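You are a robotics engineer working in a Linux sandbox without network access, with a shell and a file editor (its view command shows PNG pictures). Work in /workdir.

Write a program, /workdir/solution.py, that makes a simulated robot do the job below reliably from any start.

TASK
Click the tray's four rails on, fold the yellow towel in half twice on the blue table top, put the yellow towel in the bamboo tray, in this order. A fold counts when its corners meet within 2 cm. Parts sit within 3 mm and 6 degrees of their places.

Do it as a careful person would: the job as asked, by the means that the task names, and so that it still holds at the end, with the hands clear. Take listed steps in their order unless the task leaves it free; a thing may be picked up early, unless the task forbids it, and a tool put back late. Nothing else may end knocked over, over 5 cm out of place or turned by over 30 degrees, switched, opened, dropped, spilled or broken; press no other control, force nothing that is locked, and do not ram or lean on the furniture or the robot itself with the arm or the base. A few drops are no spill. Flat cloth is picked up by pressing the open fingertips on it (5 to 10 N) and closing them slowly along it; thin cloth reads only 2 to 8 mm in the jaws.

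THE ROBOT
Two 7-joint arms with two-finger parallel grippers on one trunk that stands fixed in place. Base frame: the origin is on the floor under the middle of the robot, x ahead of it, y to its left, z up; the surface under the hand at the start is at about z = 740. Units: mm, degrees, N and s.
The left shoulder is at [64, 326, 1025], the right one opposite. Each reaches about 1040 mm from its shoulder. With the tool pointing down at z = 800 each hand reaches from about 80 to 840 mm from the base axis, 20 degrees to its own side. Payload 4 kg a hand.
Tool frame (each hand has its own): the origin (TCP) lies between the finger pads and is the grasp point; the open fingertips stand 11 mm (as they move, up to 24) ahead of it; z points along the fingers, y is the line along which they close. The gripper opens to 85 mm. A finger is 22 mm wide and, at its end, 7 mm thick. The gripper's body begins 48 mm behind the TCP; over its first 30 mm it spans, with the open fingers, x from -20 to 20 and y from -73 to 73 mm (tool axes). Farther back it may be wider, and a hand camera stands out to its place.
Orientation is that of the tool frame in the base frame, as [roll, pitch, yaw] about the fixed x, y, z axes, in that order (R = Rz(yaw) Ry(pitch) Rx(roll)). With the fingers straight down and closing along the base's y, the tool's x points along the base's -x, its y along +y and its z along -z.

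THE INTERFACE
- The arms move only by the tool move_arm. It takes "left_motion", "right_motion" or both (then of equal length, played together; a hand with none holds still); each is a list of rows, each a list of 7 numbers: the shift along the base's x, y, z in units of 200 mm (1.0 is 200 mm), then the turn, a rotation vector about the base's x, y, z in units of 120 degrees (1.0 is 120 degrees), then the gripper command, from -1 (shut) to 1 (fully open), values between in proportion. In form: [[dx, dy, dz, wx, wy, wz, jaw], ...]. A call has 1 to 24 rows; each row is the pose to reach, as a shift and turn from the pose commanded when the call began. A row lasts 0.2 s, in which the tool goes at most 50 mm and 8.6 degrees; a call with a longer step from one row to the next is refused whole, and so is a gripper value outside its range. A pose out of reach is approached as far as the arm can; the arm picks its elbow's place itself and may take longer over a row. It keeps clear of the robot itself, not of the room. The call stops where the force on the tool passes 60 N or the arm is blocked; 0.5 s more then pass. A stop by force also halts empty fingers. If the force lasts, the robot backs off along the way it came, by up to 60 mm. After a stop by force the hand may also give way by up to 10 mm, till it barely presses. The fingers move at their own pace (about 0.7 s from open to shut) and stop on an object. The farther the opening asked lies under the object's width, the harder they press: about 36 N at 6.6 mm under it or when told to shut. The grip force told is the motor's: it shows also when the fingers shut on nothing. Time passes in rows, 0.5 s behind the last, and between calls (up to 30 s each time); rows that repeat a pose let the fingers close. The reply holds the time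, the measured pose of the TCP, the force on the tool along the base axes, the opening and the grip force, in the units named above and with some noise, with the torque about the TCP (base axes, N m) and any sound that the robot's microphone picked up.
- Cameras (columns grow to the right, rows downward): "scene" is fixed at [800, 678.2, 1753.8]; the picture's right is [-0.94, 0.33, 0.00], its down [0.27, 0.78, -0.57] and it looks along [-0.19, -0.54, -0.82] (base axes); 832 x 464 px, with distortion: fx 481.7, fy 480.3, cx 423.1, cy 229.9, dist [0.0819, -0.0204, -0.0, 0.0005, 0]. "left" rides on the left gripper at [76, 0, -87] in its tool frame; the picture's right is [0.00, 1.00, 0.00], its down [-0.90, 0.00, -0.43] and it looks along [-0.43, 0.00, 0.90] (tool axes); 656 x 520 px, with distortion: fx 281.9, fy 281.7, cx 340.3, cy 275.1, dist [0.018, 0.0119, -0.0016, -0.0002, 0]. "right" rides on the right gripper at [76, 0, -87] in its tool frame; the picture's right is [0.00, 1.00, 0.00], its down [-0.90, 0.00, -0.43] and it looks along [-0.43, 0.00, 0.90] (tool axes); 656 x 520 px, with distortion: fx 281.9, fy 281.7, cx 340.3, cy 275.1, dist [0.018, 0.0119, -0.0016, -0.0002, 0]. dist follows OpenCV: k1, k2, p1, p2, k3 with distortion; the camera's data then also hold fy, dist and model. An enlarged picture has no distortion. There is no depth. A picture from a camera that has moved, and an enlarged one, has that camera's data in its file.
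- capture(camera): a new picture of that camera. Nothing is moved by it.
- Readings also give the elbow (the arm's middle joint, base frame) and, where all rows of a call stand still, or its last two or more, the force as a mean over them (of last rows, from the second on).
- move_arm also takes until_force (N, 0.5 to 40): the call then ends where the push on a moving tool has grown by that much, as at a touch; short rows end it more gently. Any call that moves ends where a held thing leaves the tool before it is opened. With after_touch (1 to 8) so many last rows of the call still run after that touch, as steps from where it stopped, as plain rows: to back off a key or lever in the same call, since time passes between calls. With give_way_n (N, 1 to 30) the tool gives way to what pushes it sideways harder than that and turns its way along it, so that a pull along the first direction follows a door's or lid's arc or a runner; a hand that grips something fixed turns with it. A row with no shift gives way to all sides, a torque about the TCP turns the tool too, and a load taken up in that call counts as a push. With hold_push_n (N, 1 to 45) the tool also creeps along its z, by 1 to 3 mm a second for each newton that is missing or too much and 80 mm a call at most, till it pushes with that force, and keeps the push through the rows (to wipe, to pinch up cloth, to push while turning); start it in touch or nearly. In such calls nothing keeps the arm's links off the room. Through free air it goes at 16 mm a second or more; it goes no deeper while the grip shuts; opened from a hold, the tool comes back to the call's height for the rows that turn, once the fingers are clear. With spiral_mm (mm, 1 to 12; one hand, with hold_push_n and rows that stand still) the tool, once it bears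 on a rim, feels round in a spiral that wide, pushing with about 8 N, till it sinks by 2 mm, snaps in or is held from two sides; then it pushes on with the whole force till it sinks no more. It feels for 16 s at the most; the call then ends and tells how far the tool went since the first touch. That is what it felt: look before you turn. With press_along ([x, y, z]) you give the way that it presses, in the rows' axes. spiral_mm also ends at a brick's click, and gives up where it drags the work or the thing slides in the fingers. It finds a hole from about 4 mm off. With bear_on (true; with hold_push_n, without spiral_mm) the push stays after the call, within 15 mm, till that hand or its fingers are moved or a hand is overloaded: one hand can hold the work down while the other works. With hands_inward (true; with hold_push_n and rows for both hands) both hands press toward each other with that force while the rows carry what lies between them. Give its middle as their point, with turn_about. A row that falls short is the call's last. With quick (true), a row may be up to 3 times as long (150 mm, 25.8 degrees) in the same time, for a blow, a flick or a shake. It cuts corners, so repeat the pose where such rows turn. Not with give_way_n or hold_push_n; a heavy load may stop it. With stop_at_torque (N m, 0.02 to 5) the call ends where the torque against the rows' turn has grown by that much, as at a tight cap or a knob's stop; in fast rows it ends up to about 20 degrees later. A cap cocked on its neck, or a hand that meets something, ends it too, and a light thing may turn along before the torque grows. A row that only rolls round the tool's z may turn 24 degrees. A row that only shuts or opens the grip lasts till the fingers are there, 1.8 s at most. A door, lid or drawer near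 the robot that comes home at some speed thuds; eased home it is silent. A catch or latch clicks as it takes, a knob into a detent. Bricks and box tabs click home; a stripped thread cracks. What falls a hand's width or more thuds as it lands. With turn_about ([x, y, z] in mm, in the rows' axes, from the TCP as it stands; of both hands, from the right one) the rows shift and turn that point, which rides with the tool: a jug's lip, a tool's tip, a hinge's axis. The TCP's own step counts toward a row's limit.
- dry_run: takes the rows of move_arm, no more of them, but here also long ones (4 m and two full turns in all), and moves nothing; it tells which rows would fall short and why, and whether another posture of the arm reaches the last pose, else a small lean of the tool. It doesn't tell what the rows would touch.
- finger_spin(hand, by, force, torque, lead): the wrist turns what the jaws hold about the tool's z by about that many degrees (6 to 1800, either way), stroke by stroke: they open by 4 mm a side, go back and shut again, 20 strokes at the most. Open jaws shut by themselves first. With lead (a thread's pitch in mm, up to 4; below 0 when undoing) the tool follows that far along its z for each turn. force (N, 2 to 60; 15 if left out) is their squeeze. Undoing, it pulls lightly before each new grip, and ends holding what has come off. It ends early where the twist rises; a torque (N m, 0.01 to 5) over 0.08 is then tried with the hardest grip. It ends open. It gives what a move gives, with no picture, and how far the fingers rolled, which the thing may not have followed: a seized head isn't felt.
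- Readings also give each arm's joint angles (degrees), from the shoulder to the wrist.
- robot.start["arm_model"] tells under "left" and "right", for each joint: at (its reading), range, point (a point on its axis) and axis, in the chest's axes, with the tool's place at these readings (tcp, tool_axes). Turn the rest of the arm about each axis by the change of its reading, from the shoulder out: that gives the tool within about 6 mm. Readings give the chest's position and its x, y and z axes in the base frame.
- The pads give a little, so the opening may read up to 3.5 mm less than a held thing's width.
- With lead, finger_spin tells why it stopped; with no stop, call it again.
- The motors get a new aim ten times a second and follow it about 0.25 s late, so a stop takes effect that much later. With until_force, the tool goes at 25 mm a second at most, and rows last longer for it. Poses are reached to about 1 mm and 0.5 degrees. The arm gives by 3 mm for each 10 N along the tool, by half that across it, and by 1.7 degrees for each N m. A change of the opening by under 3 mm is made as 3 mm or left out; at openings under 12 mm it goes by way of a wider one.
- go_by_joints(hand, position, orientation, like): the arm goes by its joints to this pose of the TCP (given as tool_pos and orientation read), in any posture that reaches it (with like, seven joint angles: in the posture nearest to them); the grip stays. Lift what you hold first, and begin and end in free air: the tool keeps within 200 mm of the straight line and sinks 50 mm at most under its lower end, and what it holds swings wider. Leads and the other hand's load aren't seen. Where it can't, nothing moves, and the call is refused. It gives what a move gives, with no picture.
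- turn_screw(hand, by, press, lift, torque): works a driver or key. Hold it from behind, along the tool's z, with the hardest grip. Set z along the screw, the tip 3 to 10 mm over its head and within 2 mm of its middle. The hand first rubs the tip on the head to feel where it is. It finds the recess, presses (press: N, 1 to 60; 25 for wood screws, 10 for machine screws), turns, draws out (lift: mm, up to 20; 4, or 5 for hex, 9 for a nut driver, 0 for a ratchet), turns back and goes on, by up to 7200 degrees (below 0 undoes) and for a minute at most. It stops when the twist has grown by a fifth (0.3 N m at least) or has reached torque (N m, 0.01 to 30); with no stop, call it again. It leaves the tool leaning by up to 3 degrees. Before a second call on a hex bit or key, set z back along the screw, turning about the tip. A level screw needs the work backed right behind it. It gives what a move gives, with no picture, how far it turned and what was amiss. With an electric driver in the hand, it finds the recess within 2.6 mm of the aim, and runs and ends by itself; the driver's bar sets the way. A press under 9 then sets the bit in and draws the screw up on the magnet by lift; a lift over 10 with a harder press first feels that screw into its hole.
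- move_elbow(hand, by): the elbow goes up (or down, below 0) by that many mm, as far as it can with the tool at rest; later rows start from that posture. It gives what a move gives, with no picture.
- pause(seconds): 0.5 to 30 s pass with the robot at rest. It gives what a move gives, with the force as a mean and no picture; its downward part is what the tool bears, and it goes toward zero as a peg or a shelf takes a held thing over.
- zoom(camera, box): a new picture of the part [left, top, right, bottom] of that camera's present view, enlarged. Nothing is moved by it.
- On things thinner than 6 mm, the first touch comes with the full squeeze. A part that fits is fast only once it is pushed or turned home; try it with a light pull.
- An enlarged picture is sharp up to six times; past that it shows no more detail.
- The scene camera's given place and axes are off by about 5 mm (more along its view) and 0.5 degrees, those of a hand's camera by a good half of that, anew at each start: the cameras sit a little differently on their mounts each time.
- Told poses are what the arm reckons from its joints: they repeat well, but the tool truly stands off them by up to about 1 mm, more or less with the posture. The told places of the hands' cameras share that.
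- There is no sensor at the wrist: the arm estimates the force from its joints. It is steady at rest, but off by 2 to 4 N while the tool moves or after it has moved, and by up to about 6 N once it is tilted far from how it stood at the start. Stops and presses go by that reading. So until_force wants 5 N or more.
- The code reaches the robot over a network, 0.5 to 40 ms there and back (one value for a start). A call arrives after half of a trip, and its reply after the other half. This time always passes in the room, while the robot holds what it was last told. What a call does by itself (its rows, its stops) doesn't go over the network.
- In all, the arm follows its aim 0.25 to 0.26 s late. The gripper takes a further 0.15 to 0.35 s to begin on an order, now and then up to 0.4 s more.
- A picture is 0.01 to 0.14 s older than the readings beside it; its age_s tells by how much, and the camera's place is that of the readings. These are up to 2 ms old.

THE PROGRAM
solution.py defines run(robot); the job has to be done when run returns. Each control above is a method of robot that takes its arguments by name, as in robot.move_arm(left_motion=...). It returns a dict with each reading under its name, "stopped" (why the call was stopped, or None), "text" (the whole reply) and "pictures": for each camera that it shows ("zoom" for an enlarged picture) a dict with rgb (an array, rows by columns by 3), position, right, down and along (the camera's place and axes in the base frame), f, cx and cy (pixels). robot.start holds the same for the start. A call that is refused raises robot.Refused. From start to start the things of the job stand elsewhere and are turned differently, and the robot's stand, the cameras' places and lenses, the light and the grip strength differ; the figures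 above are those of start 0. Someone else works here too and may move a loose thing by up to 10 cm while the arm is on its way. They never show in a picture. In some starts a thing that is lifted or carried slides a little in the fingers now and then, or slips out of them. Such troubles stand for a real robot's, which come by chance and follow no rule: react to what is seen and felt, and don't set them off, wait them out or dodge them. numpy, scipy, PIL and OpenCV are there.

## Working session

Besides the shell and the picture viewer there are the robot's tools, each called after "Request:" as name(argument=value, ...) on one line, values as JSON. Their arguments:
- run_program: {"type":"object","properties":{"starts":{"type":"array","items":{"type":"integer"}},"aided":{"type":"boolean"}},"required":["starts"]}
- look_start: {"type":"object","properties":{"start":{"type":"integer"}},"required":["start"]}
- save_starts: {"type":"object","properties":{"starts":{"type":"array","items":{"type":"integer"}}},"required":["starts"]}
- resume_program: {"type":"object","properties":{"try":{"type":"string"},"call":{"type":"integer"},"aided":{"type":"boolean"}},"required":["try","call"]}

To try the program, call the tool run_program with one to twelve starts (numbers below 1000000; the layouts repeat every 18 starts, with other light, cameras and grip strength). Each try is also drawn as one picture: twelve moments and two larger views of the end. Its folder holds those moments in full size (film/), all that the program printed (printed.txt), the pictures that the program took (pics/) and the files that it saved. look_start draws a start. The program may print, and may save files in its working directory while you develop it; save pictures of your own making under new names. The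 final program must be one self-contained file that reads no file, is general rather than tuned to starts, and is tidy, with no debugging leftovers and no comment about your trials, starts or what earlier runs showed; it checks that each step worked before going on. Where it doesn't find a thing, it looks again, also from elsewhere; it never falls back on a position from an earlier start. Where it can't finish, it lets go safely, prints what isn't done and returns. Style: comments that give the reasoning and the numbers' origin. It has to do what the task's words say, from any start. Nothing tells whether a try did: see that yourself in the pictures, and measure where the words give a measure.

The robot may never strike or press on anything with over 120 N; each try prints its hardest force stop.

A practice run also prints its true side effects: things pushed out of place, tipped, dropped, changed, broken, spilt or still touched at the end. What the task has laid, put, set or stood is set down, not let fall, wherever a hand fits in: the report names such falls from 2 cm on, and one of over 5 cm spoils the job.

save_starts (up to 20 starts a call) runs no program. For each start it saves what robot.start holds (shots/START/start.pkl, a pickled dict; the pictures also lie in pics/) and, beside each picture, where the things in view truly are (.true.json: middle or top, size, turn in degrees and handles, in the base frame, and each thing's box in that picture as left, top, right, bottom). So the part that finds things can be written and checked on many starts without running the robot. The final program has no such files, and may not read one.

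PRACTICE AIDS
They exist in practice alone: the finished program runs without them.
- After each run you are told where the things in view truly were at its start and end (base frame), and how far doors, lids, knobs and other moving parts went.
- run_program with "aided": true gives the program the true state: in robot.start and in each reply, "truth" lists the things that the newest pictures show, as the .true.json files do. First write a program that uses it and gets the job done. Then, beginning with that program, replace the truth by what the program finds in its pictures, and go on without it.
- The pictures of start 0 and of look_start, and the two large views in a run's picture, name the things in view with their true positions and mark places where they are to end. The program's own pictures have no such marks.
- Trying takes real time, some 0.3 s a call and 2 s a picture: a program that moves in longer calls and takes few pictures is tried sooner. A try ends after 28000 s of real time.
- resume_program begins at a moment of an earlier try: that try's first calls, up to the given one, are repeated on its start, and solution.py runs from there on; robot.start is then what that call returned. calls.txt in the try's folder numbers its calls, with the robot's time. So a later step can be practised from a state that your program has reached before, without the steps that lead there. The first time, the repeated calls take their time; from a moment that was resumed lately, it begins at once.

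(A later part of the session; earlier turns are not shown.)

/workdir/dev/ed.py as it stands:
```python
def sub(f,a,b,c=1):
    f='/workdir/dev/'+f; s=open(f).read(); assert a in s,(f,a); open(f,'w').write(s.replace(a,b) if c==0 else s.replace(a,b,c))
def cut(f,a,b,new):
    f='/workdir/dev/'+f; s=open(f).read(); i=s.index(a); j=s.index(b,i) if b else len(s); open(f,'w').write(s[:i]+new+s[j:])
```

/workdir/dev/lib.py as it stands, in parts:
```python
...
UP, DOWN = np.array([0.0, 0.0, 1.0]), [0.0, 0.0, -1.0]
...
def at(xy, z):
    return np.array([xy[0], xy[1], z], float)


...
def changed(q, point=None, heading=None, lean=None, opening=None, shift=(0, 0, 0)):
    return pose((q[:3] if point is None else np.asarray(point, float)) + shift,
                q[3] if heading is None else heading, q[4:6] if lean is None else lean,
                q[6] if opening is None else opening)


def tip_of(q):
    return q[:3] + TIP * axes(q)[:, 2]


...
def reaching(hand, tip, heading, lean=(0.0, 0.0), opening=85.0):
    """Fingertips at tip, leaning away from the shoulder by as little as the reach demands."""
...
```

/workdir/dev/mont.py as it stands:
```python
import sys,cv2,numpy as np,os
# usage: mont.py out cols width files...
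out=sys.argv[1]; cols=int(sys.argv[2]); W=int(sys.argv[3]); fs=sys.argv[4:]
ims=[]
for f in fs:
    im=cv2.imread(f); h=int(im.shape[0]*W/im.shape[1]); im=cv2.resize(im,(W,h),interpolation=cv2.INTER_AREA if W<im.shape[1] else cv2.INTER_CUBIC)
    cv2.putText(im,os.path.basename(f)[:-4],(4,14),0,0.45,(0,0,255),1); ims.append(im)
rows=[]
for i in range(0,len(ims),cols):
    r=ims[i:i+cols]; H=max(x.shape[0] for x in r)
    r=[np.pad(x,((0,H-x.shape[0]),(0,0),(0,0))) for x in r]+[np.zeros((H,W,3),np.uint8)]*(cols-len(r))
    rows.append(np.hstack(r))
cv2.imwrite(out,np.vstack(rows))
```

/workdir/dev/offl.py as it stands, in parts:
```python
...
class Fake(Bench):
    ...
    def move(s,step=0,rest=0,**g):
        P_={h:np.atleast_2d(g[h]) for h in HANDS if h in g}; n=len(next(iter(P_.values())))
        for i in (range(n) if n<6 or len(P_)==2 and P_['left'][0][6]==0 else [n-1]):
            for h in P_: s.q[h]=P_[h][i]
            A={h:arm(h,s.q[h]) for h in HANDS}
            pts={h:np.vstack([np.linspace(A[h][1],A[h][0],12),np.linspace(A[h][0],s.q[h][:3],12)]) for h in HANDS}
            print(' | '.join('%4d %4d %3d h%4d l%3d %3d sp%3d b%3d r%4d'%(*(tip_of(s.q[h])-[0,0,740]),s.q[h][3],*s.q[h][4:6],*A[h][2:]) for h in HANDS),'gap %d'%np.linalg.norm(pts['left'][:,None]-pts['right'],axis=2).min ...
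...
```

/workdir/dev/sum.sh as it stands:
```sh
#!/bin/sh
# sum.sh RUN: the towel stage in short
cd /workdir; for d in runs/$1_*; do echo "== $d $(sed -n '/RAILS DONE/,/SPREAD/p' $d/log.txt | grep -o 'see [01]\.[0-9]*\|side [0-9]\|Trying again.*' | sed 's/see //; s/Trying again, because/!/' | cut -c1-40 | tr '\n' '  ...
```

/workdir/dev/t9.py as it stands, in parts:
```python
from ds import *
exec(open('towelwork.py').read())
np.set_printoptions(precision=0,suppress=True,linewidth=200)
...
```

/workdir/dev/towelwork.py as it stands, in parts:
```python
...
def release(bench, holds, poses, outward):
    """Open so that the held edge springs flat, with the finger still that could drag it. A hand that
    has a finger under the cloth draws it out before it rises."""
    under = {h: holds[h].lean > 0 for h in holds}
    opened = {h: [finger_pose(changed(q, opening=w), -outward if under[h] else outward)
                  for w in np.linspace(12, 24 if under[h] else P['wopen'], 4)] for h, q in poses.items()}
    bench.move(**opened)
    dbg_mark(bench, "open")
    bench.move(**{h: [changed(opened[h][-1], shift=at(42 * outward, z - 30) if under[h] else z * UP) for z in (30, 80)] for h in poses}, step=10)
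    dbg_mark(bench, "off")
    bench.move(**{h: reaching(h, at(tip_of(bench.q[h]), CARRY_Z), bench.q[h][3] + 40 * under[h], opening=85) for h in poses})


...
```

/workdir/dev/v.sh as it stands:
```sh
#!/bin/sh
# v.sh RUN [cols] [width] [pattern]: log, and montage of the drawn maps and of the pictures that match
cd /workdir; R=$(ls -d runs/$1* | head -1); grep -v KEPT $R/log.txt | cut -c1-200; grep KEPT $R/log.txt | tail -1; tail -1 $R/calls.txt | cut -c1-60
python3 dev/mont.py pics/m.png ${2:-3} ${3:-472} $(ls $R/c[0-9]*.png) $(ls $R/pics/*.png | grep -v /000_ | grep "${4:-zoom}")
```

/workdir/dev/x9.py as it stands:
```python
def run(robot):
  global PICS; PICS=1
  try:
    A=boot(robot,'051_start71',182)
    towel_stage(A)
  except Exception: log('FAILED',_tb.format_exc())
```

```bash
cd /workdir/dev; cat > /tmp/e.py <<'E'
exec(open('ed.py').read())
sub('towelwork.py','''    bench.move(**{h: [changed(opened[h][-1], shift=at(42 * outward, z - 30) if under[h] else z * UP) for z in (30, 80)] for h in poses}, step=10)
''','''    away = {h: [at(42 * outward, z - 30) if under[h] else z * UP for z in (30, 80)] for h in poses}
    bench.move(**{h: [reaching(h, tip_of(q[-1]) + shift, q[-1][3], q[-1][4:6], q[-1][6]) for shift in away[h]]
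                  for h, q in opened.items()}, step=10)
''')
E
python3 /tmp/e.py; python3 offl.py | sed -n '/^F2/,/^ST/p' | tail -5; ./b.sh cx.py x5.py x9.py
```

```text
 602  112   8 h  65 l  4  -2 sp553 b 41 r  86 |  496  -28  23 h-115 l-47  27 sp690 b103 r-123 gap 174
 602  112  38 h  65 l  4  -2 sp557 b 45 r  86 |  534  -46  23 h-115 l-44  29 sp706 b106 r-123 gap 179
 602  112  88 h  65 l  4  -2 sp567 b 51 r  86 |  534  -46  73 h-115 l-42  30 sp695 b105 r-122 gap 179
 602  112 125 h  65 l  0   0 sp604 b 65 r  86 |  534  -46 125 h -75 l  0   0 sp574 b 61 r-105 gap 172
ST
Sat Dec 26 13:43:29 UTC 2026
```

Request:
resume_program(try="051_start71", call=182, aided=true)

```text
start 71: the program ran to its end; ended at 476 s after 140 calls; force stops 0; side effects: none; picture: runs/062_start71/film.png
truly, at the start (base frame, mm): bamboo tray middle [598.0, -316.0, 758.0], turned 92.0 degrees; long tray rail middle [381.0, 124.0, 747.0], turned 102.0 degrees; long tray rail middle [365.0, 356.0, 747.0], turned -120.0 degrees; short tray rail middle [432.0, 240.0, 753.0], turned -1.0 degrees; short tray rail middle [639.0, 174.0, 747.0], turned -108.0 degrees; yellow towel middle [519.0, -41.0, 760.0], its own corners [[458.0, 59.0, 741.0], [455.0, -84.0, 741.0], [633.0, -103.0, 741.0], [579.0, 87.0, 741.0]], 22% lying open; blue table top top [571.0, -65.0, 740.0], turned 90.0 degrees; bamboo tray top [598.0, -316.0, 748.0], turned -88.0 degrees; cutlery divider middle [411.0, 510.0, 795.0], turned -90.0 degrees; cutlery holder middle [508.0, 510.0, 784.0], turned -90.0 degrees; cutlery divider middle [375.0, 510.0, 795.0], turned -90.0 degrees; divider packing middle [393.0, 510.0, 752.0], turned -90.0 degrees; drain bung middle [313.0, 510.0, 751.0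], turned -90.0 degrees; glass prong middle [485.0, 595.0, 801.0], turned -90.0 degrees; glass prong middle [529.0, 595.0, 801.0], turned -90.0 degrees; glass prong middle [441.0, 595.0, 801.0], turned -90.0 degrees
truly, at the end (base frame, mm): bamboo tray middle [488.0, -249.0, 758.0], turned 178.0 degrees; long tray rail middle [594.0, -253.0, 779.0], turned 178.0 degrees; long tray rail middle [382.0, -246.0, 779.0], turned 178.0 degrees; short tray rail middle [483.0, -392.0, 779.0], turned -2.0 degrees; short tray rail middle [493.0, -107.0, 779.0], turned -2.0 degrees; yellow towel middle [581.0, 116.0, 751.0], its own corners [[573.0, -13.0, 742.0], [547.0, 168.0, 747.0], [690.0, 49.0, 741.0], [523.0, -31.0, 741.0]], 27% lying open; blue table top top [571.0, -65.0, 740.0], turned 90.0 degrees; bamboo tray top [488.0, -249.0, 748.0], turned -2.0 degrees; cutlery holder middle [508.0, 510.0, 784.0], turned -90.0 degrees; cutlery divider middle [411.0, 510.0, 795.0], turned -90.0 degrees; divider packing middle [393.0, 510.0, 752.0], turned -90.0 degrees; cutlery divider middle [375.0, 510.0, 795.0], turned -90.0 degrees; glass prong middle [529.0, 595.0, 801.0], turned -90.0 degrees; glass prong middle [485.0, 595.0, 801.0], turned -90.0 degrees; drain bung middle [313.0, 510.0, 751.0], turned -90.0 degrees; prong packing middle [463.0, 595.0, 753.0], turned -90.0 degrees
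```

```bash
cd /workdir; dev/v.sh 062 4 360
```

```text
[3 312s] see 1.01 [[387,308,741],[391,-143,741],[702,-145,741],[700,308,741]] (451 311 453 313 552 547) 0.97 747
[15 327s] see 1.00 [[399,296,741],[391,-150,741],[700,-166,741],[711,287,741]] (446 309 453 312 551 542) 0.98 747
[27 340s] see 1.01 [[386,284,741],[391,-166,741],[703,-164,741],[698,287,741]] (450 312 451 312 549 547) 0.99 747
[27 340s] SPREAD [452.3 313.6 452.6 315.9] [4.1 4.1 7.5 7.5] 2.64
[35 349s]   pinched [[387,249,2],[394,-161,1],[705,-160,1],[700,244,3]] (410 311 404 313 518 508) w 2.90 7.20 tips [[682,244,0],[408,246,1]] top 19
[35 349s]    corners ([699.7 285.6] [387.2 282.7])
[38 357s]   carried [[335,-29,442],[340,-12,17],[318,298,24],[334,278,446]] (425 311 423 307 531 518) w 2.90 2.30 tips [[335,261,444],[336,-11,444]] top 462
[40 358s]   carried [[374,-29,415],[349,-13,1],[361,296,1],[374,278,417]] (415 309 417 307 526 508) w 2.90 2.30 tips [[375,261,415],[375,-12,415]] top 433
[42 360s]   carried [[455,-29,389],[371,-14,2],[367,293,1],[454,277,391]] (396 307 400 306 512 493) w 2.90 2.30 tips [[455,261,389],[455,-11,390]] top 408
[45 366s]   carried [[687,-29,186],[374,-14,2],[377,294,1],[686,277,190]] (363 308 363 306 484 466) w 2.90 2.30 tips [[687,261,187],[687,-12,187]] top 206
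[47 368s]   carried [[592,-28,188],[374,-14,2],[377,294,1],[591,278,190]] (287 308 286 306 430 410) w 2.90 2.30 tips [[592,262,188],[593,-10,189]] top 206
[49 368s]    corners ([377.2 298.5] [374.9 -11.2])
[51 370s]   carried [[469,-9,150],[374,-14,2],[377,294,1],[470,293,153]] (176 308 178 302 350 355) w 2.90 2.30 tips [[471,278,151],[469,9,151]] top 169
[53 372s]   carried [[418,-9,84],[374,-15,2],[377,294,1],[420,295,86]] (93 309 95 304 317 324) w 2.90 2.30 tips [[421,279,84],[418,9,84]] top 102
[55 374s]   carried [[406,-9,10],[374,-16,2],[366,290,1],[408,294,13]] (34 306 44 303 302 312) w 2.90 2.30 tips [[409,278,10],[406,8,10]] top 29
[57 376s]   open [[386,-4,7],[374,-17,2],[360,289,1],[385,294,2]] (18 306 26 298 294 311) w 40.0 40.0 tips [[388,278,12],[386,9,12]] top 21
[61 378s]   off [[388,-5,13],[374,-17,2],[360,289,2],[385,294,2]] (21 306 25 299 296 311) w 40.0 40.0 tips [[387,278,91],[386,8,91]] top 24
[67 383s] see 0.46 [[388,-5,753],[374,-17,742],[360,289,742],[385,294,742]] (21 306 25 299 296 311) 0.46 764
[67 383s] FOLD1 [325.7 211.7 328.1 190.8] [ 4.7 17.8 17.8  4.2] 4.09
[74 394s]   pinched [[397,-12,10],[388,-26,2],[368,286,1],[393,290,2]] (18 313 25 302 300 316) w 7.20 85.2 tips [[541,25,1],[399,-400,257]] top 24
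[74 394s]    corners ([565.3 -15.5])
[76 395s]   carried [[405,-13,7],[394,-25,2],[368,285,1],[393,289,2]] (17 311 25 302 300 314) w 4.40 85.2 tips [[531,28,48],[399,-400,257]] top 71
[79 403s]    corners ([392.6 -24.8])
[82 408s]   scooped [[390,-14,20],[399,-23,2],[368,282,1],[392,285,2]] (22 307 24 300 297 308) w 4.40 2.90 tips [[531,28,48],[411,7,9]] top 71
[85 414s]   carried [[623,-92,331],[708,51,188],[653,23,1],[578,-16,37]] (219 197 92 307 351 210) w 4.00 2.90 tips [[683,49,309],[629,-65,313]] top 339
[87 416s]   carried [[590,-75,303],[673,67,157],[654,22,1],[544,-14,4]] (220 163 116 309 324 216) w 4.00 2.90 tips [[648,68,280],[593,-49,283]] top 307
[89 418s]   carried [[521,-39,279],[599,99,128],[627,27,1],[542,-5,1]] (219 149 91 281 305 174) w 4.00 2.90 tips [[575,101,252],[521,-16,257]] top 279
[91 421s]   carried [[368,32,149],[495,138,20],[655,31,1],[532,-40,1]] (210 193 142 232 323 183) w 4.00 2.90 tips [[423,171,123],[369,55,127]] top 149
[93 423s]   carried [[435,0,142],[493,140,8],[655,31,1],[532,-40,1]] (202 195 142 176 263 184) w 4.00 2.90 tips [[494,140,129],[438,22,120]] top 152
[95 423s]    corners ([672.8 137.9] [545.1 -35.8])
[97 426s]   carried [[497,-3,117],[519,149,6],[656,22,1],[504,-42,1]] (189 187 165 123 198 192) w 4.00 2.90 tips [[593,135,101],[492,24,99]] top 123
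[99 427s]   carried [[526,-20,69],[522,149,8],[657,20,1],[504,-41,1]] (180 187 165 74 153 191) w 4.00 2.90 tips [[624,120,58],[519,9,57]] top 80
[101 429s]   carried [[534,-21,23],[527,154,8],[659,23,1],[505,-32,1]] (176 186 164 38 134 187) w 4.00 2.90 tips [[633,122,11],[527,9,12]] top 56
[103 430s]   open [[530,-16,36],[547,168,7],[690,49,1],[523,-32,1]] (187 186 186 39 176 202) w 40.0 23.7 tips [[668,140,11],[500,-4,21]] top 55
[107 434s]   off [[573,-13,2],[547,168,7],[690,49,1],[523,-31,1]] (183 186 185 53 132 201) w 40.0 23.7 tips [[652,118,89],[551,-11,72]] top 53
[116 445s] see 0.28 [[573,-13,742],[547,168,747],[690,49,741],[523,-31,741]] (183 186 185 53 132 201) 0.27 793
[116 445s] FOLD2 [292.7 205.2 223.9 125.1] [36.  36.  16.9 25. ] 15.3
[119 449s] > drag_tray [ 480. -250.   90.]
[136 471s] see 0.28 [[573,-13,742],[547,168,747],[690,49,741],[523,-31,741]] (183 186 185 53 132 201) 0.27 793
[140 475s] FAILED Traceback (most recent call last):
  File "solution.py", line 1624, in run
    towel_stage(A)
    ~~~~~~~~~~~^^^
  File "solution.py", line 1619, in towel_stage
    fold_stage(A,S)
    ~~~~~~~~~~^^^^^
  File "solution.py", line 1611, in fold_stage
    stow(A,C.shape(P['H']-90))
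    ~~~~^^^^^^^^^^^^^^^^^^^^^^
  File "solution.py", line 1465, in stow
    corners = pinch_edge(bench, holds, {"left": left, "right": right}, heading, inward, 48.0)
  File "solution.py", line 1601, in pinch_edge
    r=_pe(b,*a); show(b,'  pinched'); log('   corners',list(r.values())); return r
  File "solution.py", line 1332, in pinch_edge
    raise Mishap("the towel has been moved")
<run_path>.Mishap: the towel has been moved

322 475.5 s capture
```

View /workdir/pics/m.png

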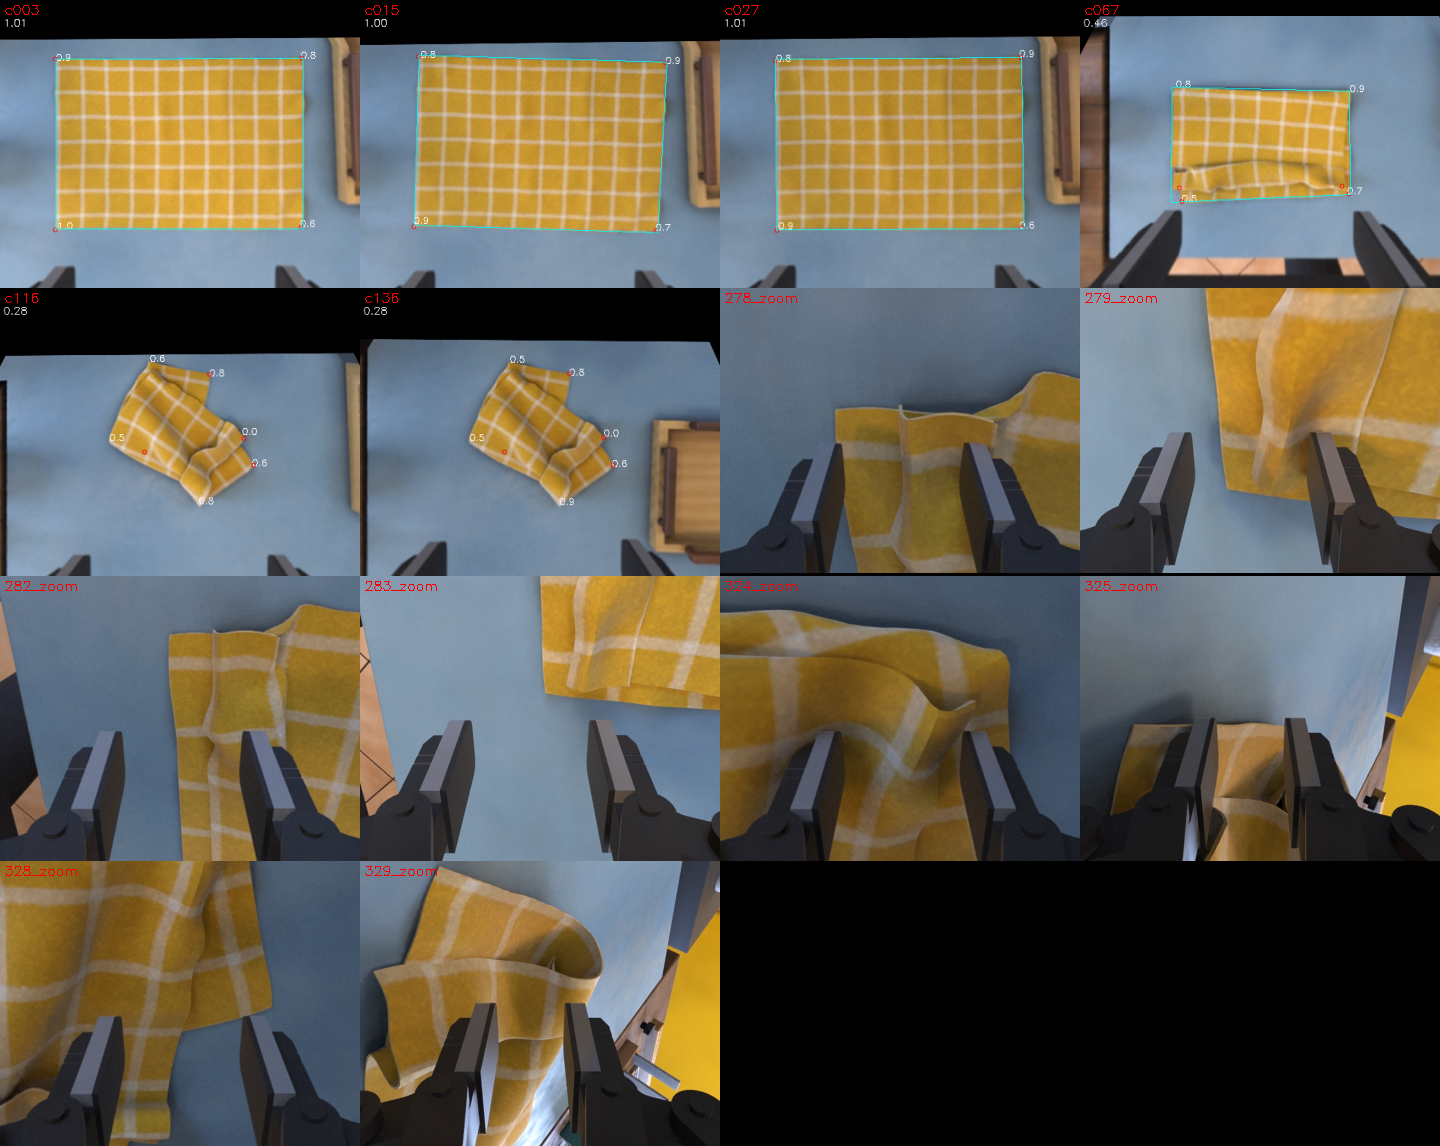

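```bash
cd /workdir; ls runs/061_start71/pics runs/062_start71/pics | tr '\n' ' '; sed -n '/SPREAD/,/FOLD2/p' runs/061_start71/log.txt | cut -c1-190
```

```text
runs/061_start71/pics: 218_right.json 218_right.png 221_right.json 221_right.png 225_right.json 225_right.png 233_right.json 233_right.png 238_right.json 238_right.png 246_right.json 246_right.png 249_left.json 249_left.png 250_right.json 250_right.png 255_scene.json 255_scene.png 258_scene.json 258_scene.png 262_scene.json 262_scene.png 263_left.json 263_left.png 264_right.json 264_right.png 266_scene.json 266_scene.png 268_scene.json 268_scene.png 269_zoom.json 269_zoom.png 270_zoom.json 270_zoom.png 275_right.json 275_right.png 278_left.json 278_left.png 282_scene.json 282_scene.png 284_scene.json 284_scene.png 287_right.json 287_right.png 290_scene.json 290_scene.png 293_scene.json 293_scene.png 296_scene.json 296_scene.png 297_left.json 297_left.png 298_right.json 298_right.png 300_scene.json 300_scene.png 302_scene.json 302_scene.png 303_zoom.json 303_zoom.png 304_zoom.json 304_zoom.png 309_right.json 309_right.png 312_right.json 312_right.png 324_right.json 324_right.png 327_right.json 327_right.png 330_left.json 330_left.png 331_right.json 331_right.png 335_scene.json 335_scene.png 339_scene.json 339_scene.png 341_scene.json 341_scene.png 343_scene.json 343_scene.png 344_zoom.json 344_zoom.png 345_zoom.json 345_zoom.png 350_right.json 350_right.png  runs/062_start71/pics: 218_right.json 218_right.png 221_right.json 221_right.png 225_right.json 225_right.png 233_right.json 233_right.png 238_right.json 238_right.png 246_right.json 246_right.png 249_left.json 249_left.png 250_right.json 250_right.png 255_scene.json 255_scene.png 258_scene.json 258_scene.png 260_scene.json 260_scene.png 262_scene.json 262_scene.png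 265_scene.json 265_scene.png 267_scene.json 267_scene.png 268_left.json 268_left.png 269_right.json 269_right.png 271_scene.json 271_scene.png 273_scene.json 273_scene.png 275_scene.json 275_scene.png 277_scene.json 277_scene.png 278_zoom.json 278_zoom.png 279_zoom.json 279_zoom.png 281_scene.json 281_scene.png 282_zoom.json 282_zoom.png 283_zoom.json 283_zoom.png 287_right.json 287_right.png 290_left.json 290_left.png 294_scene.json 294_scene.png 296_scene.json 296_scene.png 299_right.json 299_right.png 302_scene.json 302_scene.png 305_scene.json 305_scene.png 307_scene.json 307_scene.png 309_scene.json 309_scene.png 311_scene.json 311_scene.png 313_scene.json 313_scene.png 314_left.json 314_left.png 315_right.json 315_right.png 317_scene.json 317_scene.png 319_scene.json 319_scene.png 321_scene.json 321_scene.png 323_scene.json 323_scene.png 324_zoom.json 324_zoom.png 325_zoom.json 325_zoom.png 327_scene.json 327_scene.png 328_zoom.json 328_zoom.png 329_zoom.json 329_zoom.png 333_right.json 333_right.png 336_right.json 336_right.png 339_right.json 339_right.png 351_right.json 351_right.png 354_right.json 354_right.png 357_right.json 357_right.png 360_left.json 360_left.png 361_right.json 361_right.png [27 340s] SPREAD [451.3 313.2 454.1 316.3] [4.  4.  7.5 7.5] 2.09
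[35 350s]   pinched [[389,248,1],[394,-161,1],[705,-161,1],[702,242,3]] (409 311 403 313 517 507) w 6.00 6.40 tips [[683,242,0],[409,244,1]] top 18
[35 350s]    corners ([700.7 283.4] [388.5 281.8])
[38 358s]   carried [[370,-37,439],[381,-24,15],[348,284,17],[369,273,440]] (424 310 424 310 531 519) w 2.30 2.30 tips [[370,255,438],[371,-16,438]] top 456
[42 369s]   carried [[514,-37,130],[392,-25,2],[397,284,1],[514,273,133]] (177 309 177 310 365 348) w 2.30 2.30 tips [[515,256,130],[515,-16,129]] top 149
[44 369s]    corners ([398.  283.8] [393.  -24.7])
[46 373s]   carried [[434,-26,10],[378,-22,2],[400,285,1],[441,280,12]] (57 308 43 306 313 309) w 2.30 2.30 tips [[440,264,10],[434,-5,9]] top 25
[48 374s]   open [[395,-20,12],[378,-22,2],[402,287,1],[415,287,3]] (20 310 13 308 307 311) w 39.6 40.0 tips [[423,264,20],[415,-5,13]] top 26
[55 382s] see 0.52 [[390,-18,746],[378,-23,742],[402,287,741],[415,287,743]] (14 311 13 306 305 312) 0.50 763
[55 382s] FOLD1 [321.6 227.3 321.  225.7] [4.3 7.2 7.2 6. ] 1.73
[62 392s]   pinched [[399,-25,3],[387,-30,2],[407,283,1],[421,282,3]] (13 314 14 308 308 314) w 5.60 84.8 tips [[571,-2,1],[401,-400,256]] top 22
[62 392s]    corners ([591.  -43.3])
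[64 394s]   carried [[400,-26,3],[388,-30,2],[407,283,1],[421,282,3]] (13 314 14 309 309 314) w 4.00 84.8 tips [[560,1,47],[401,-400,255]] top 68
[67 402s]    corners ([388.1 -30.2])
[70 408s]   scooped [[380,-23,23],[381,-23,21],[407,283,1],[421,282,3]] (2 308 14 308 308 308) w 4.00 2.30 tips [[561,2,48],[409,-2,8]] top 69
[73 415s]   carried [[607,-15,342],[609,-12,343],[625,-17,31],[625,-10,33]] (4 312 7 310 312 310) w 4.00 2.30 tips [[610,172,312],[610,14,317]] top 347
[76 423s]   carried [[499,-14,120],[500,-11,120],[555,-13,1],[542,-14,1]] (3 131 13 127 132 126) w 4.00 2.30 tips [[495,174,90],[499,13,93]] top 122
[78 423s]    corners ([547.2 206.4] [554.8 -12.3])
[80 425s]   carried [[527,-22,36],[529,-18,38],[556,-9,8],[544,-10,1]] (5 41 14 41 42 41) w 3.60 2.30 tips [[518,174,13],[527,6,11]] top 39
[82 426s]   open [[539,-13,42],[570,7,36],[561,-8,1],[548,-9,1]] (37 39 13 42 47 44) w 40.0 40.8 tips [[534,185,18],[550,-5,7]] top 44
[89 433s] see 0.27 [[492,-12,758],[589,0,742],[561,-9,742],[548,-10,741]] (99 29 13 59 71 42) 0.26 794
[89 433s] FOLD2 [229.8 139.9 234.3 184.6] [12.9  4.8  4.8 12.9] 20.4
```

```bash
cd /workdir; python3 dev/mont.py pics/m.png 3 480 runs/061_start71/pics/{269,270}_zoom.png runs/061_start71/pics/275_right.png runs/062_start71/pics/{278,282}_zoom.png runs/062_start71/pics/{287_right,290_left,299_right,268_left}.png
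```

```text
(no output)
```

View /workdir/pics/m.png

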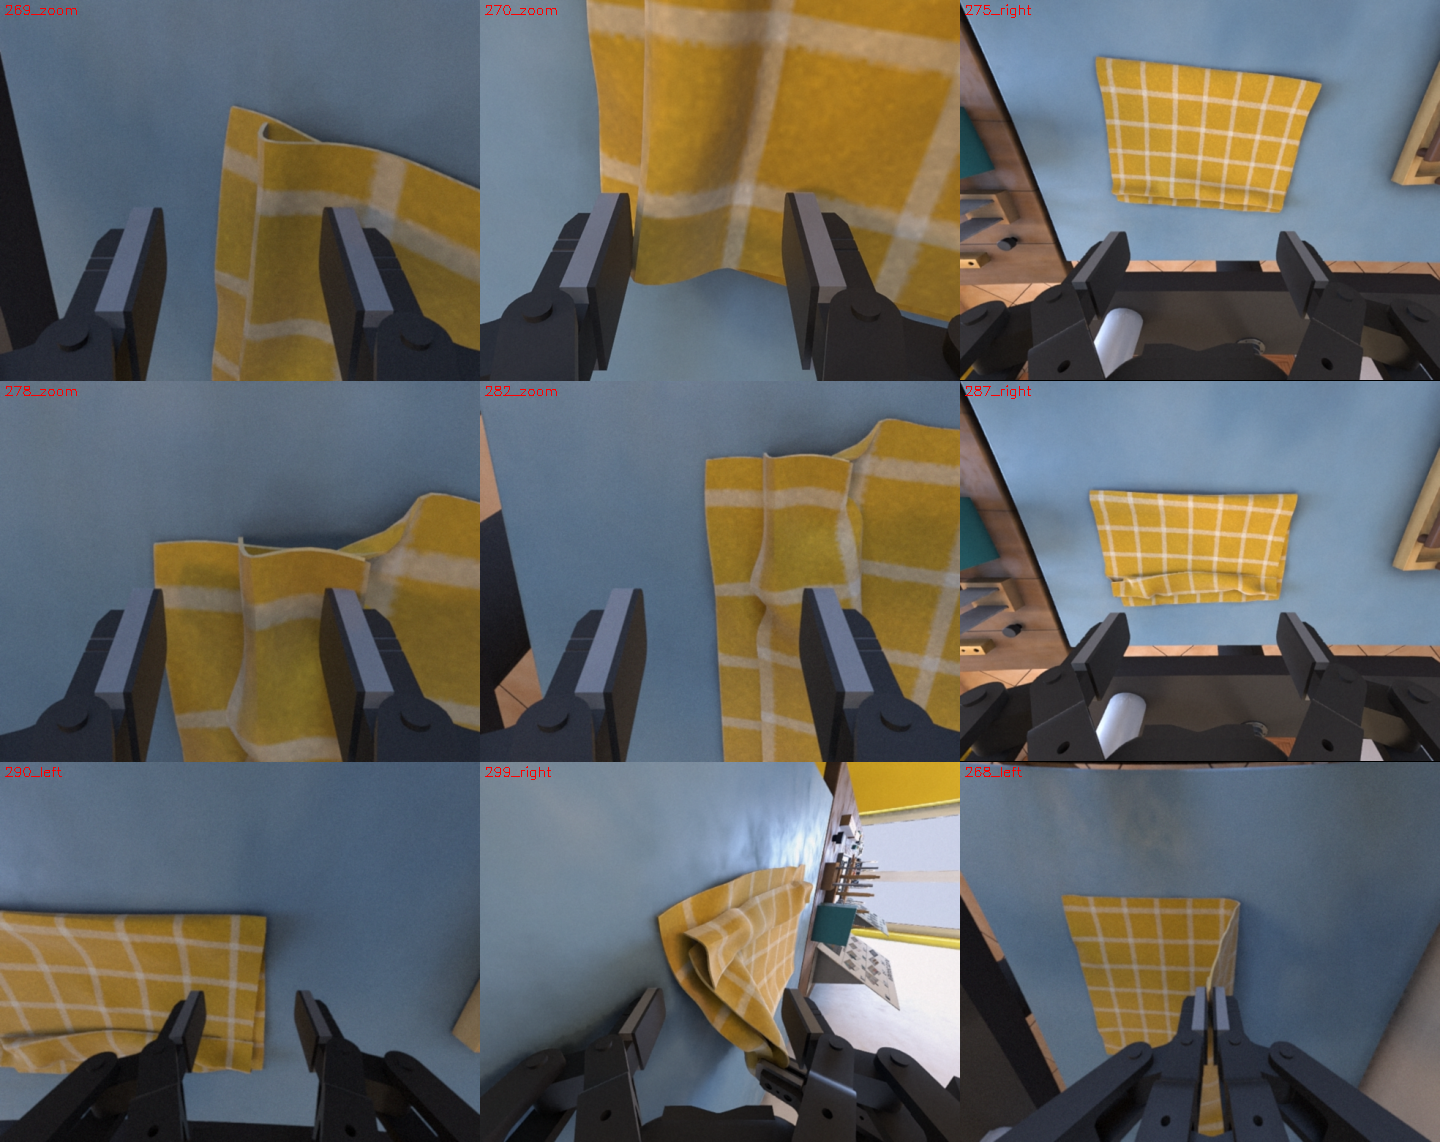

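```bash
cd /workdir; ls runs | sed 's/_.*//' | uniq -c | tail -32 | tr '\n' ' '; echo; dev/sum.sh 051 | cut -c1-420 | grep -v "^==" ; sed -n '/--- folding/,$p' dev/old/towelwork_crease.py | head -120
```

```text
      1 031       1 032       1 033       1 034       1 035       1 036       1 037       1 038       1 039       1 040       1 041       1 042       1 043      12 044       1 045       1 046       1 047       1 048       1 049       1 050      12 051       1 052       1 053       1 054       1 055       1 056       1 057       1 058       1 059       1 060       1 061       1 062 
Refused: it found no way there; nothing moved

SPREAD [450 314 453 311] [3 3 5 5] 3.46|
<run_path>.Mishap: a pose was out of reach


<run_path>.Mishap: a pose was out of reach


<run_path>.Mishap: stopped in row 19 (right hand): the arm was blocked (hand on the other arm)

SPREAD [445 313 451 315] [4 4 4 4] 4.92|see 0.51 (17 313 19 309 327 295) 0.50 771|FOLD1 [328 208 319 234] [10 6 4 10] 16.9| STOP stopped in row 19 (right hand): the arm was blocked (hand on the other arm) None|
SPREAD [451 308 456 317] [3 5 5 3] 8.32|see 0.50 (27 315 87 306 322 307) 0.49 767|FOLD1 [324 213 313 225] [8 5 7 8] 4.05|see 0.28 (45 59 47 43 14 60) 0.27 773|FOLD2 [222 163 244 186] [14 10 13 14] 0.33|see 0.28 (45 59 47 43 14 60) 0.27 773|see 0.25 (69 83 38 40 15 77) 0.25 784|STOWED [220 149 241 156] [18 11 23 17 ] [ 513 -194] [ 490 -189 89]|
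<run_path>.Mishap: a pose was out of reach


SPREAD [454 311 445 318] [5 4 4 5] 8.94|see 0.54 (56 316 43 316 355 275) 0.54 758|FOLD1 [362 213 315 249] [46 10 10 46 ] 23.6|see 0.30 (73 45 22 49 34 24) 0.29 772|FOLD2 [249 169 234 193] [23 8 7 23] 16.7|see 0.31 (73 45 22 49 34 24) 0.29 772|see 0.25 (67 54 18 40 36 36) 0.24 783|STOWED [216 158 241 152] [ 6 7 10 12] [ 499 -192 ] [ 489 -190 89]|
SPREAD [450 313 448 316 ] [3 4 3 3] 7.91|see 0.52 (12 312 3 315 314 313) 0.51 754|FOLD1 [316 228 321 228] [3 3 3 3 ] 1.86|see 0.29 (16 15 43 43 5 52) 0.28 759|FOLD2 [242 155 230 200] [32 2 4 32 ] 17.8|see 0.29 (16 15 43 43 5 52) 0.28 759|see 0.26 (15 17 39 39 5 38) 0.26 771|STOWED [238 153 221 178] [39 3 8 39] [ 496 -196] [ 489 -196 87]|
<run_path>.Mishap: stopped in row 3 (right hand): the held thing left the tool

SPREAD [447 312 444 316] [3 4 3 3] 2.62|see 0.49 (12 312 5 318 322 308) 0.48 768|FOLD1 [322 215 318 215] [ 9 4 13 9] 6.27| STOP stopped in row 3 (right hand): the held thing left the tool None|
<run_path>.Stuck: the towel would not lie flat

 C,S=spread(A); log('SPREAD',S.lengths,S.faults,S.skew)|
<run_path>.Mishap: a pose was out of reach


SPREAD [453 311 453 314] [3 3 7 7] 0.03|see 0.52 (19 311 18 315 330 296) 0.51 756|FOLD1 [329 224 318 228] [10 10 7 6] 4.36|see 0.32 (73 34 176 123 105 161) 0.31 779|FOLD2 [237 194 230 171 ] [34 29 11 11] 15.1|see 0.32 (73 34 176 123 105 161) 0.31 779|see 0.24 (303 24 278 62 301 281) 0.25 808|STOWED [316 142 282 226] [97 59 56 97] [ 561 -161 ] [ 499 -189 87]|
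# ---------------------------------------------------------------- folding

def fold(bench, cloth, shape, place, direction, inset, span=66.0):
    """Pinch up the line that halves the cloth's length near both its ends, so that the halves hang down
    together, and lay them down about that place, their free ends pointing in that direction."""
    k = shape.size.argmin()
    width, length = np.sort(shape.size)
    middle, heading = between(shape.side_middle(k), shape.side_middle(k + 2))
    gap, hang, ahead = width - 2 * inset, (length - span) / 2, way(direction)
    pinch(bench, cloth, middle, heading, gap, span)
    room = np.abs(ahead) * (length / 4 + 25) + np.abs(across(ahead)) * width / 2
    bench.towel = np.array([max(place[0], near_x(bench) + room[0] - 10), free_y(bench, 2 * room[1], place[1])]) - 25 * ahead
    end = bench.towel + ahead * (length / 4 - hang + 10)
    top = TABLE_Z + hang + 45
    carry(bench, [abreast(middle, heading, gap, top)], 20)
    carry(bench, swing_round((middle, heading, top), (end + ahead * (hang + 85), direction + 90, top - 15), gap), 20)
    # The hems touch down at a flat angle, so that they trail instead of stubbing. In the end the
    # fingers tip over with the ridge that they hold, and draw back off it.
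    carry(bench, [abreast(end + ahead * s, direction + 90, gap, TABLE_Z + z, ahead * lean)
                  for s, z, lean in ((hang + 10, hang - 5, 0), (0.4 * hang + 5, 0.4 * hang + 5, 18), (0, 12, 32))], 15)
    bench.move(**{h: changed(bench.q[h], opening=22) for h in HANDS})
    bench.move(**{h: [changed(bench.q[h], shift=at(-50 * ahead, z), lean=ahead * lean) for z, lean in ((28, 25), (130, 0))]
                  for h in HANDS}, step=18)
    let_go(bench)


def stow(bench, cloth):
    """Carry the twice folded towel into the tray, which stands crosswise within reach of both hands."""
    shape = cloth.shape(-20)
    span, gap, lap = 85.0, shape.size[1] - 52, 26.0
    free = shape.size[0] - span - lap
    heading = angle(np.subtract(*shape.side(2)))
    ahead = way(heading - 90)
    held = shape.side_middle(2) + ahead * (lap + span)
    pinch(bench, cloth, held - ahead * span / 2, heading, gap, span, ahead)
    turn = 90 + wrap(bench.tray[2] - 90, 180)
    inward = way(turn - 90)
    goal = bench.tray[:2] + inward * (shape.size[0] / 2 - free)
    carry(bench, [abreast(held + 0.6 * free * ahead, heading, gap, TABLE_Z + free + 10)]
          + swing_round((held + free * ahead, heading, 900), (goal + inward * free, turn, 900), gap), 15)
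    carry(bench, [abreast(goal + inward * s, turn, gap, FLOOR_Z + z) for s, z in ((free, free + 15), (-8, lap + 8), (5, 10), (0, 9))], 15)
    unpinch(bench, span, inward)
    bench.towel = bench.tray[:2]
    let_go(bench)
```

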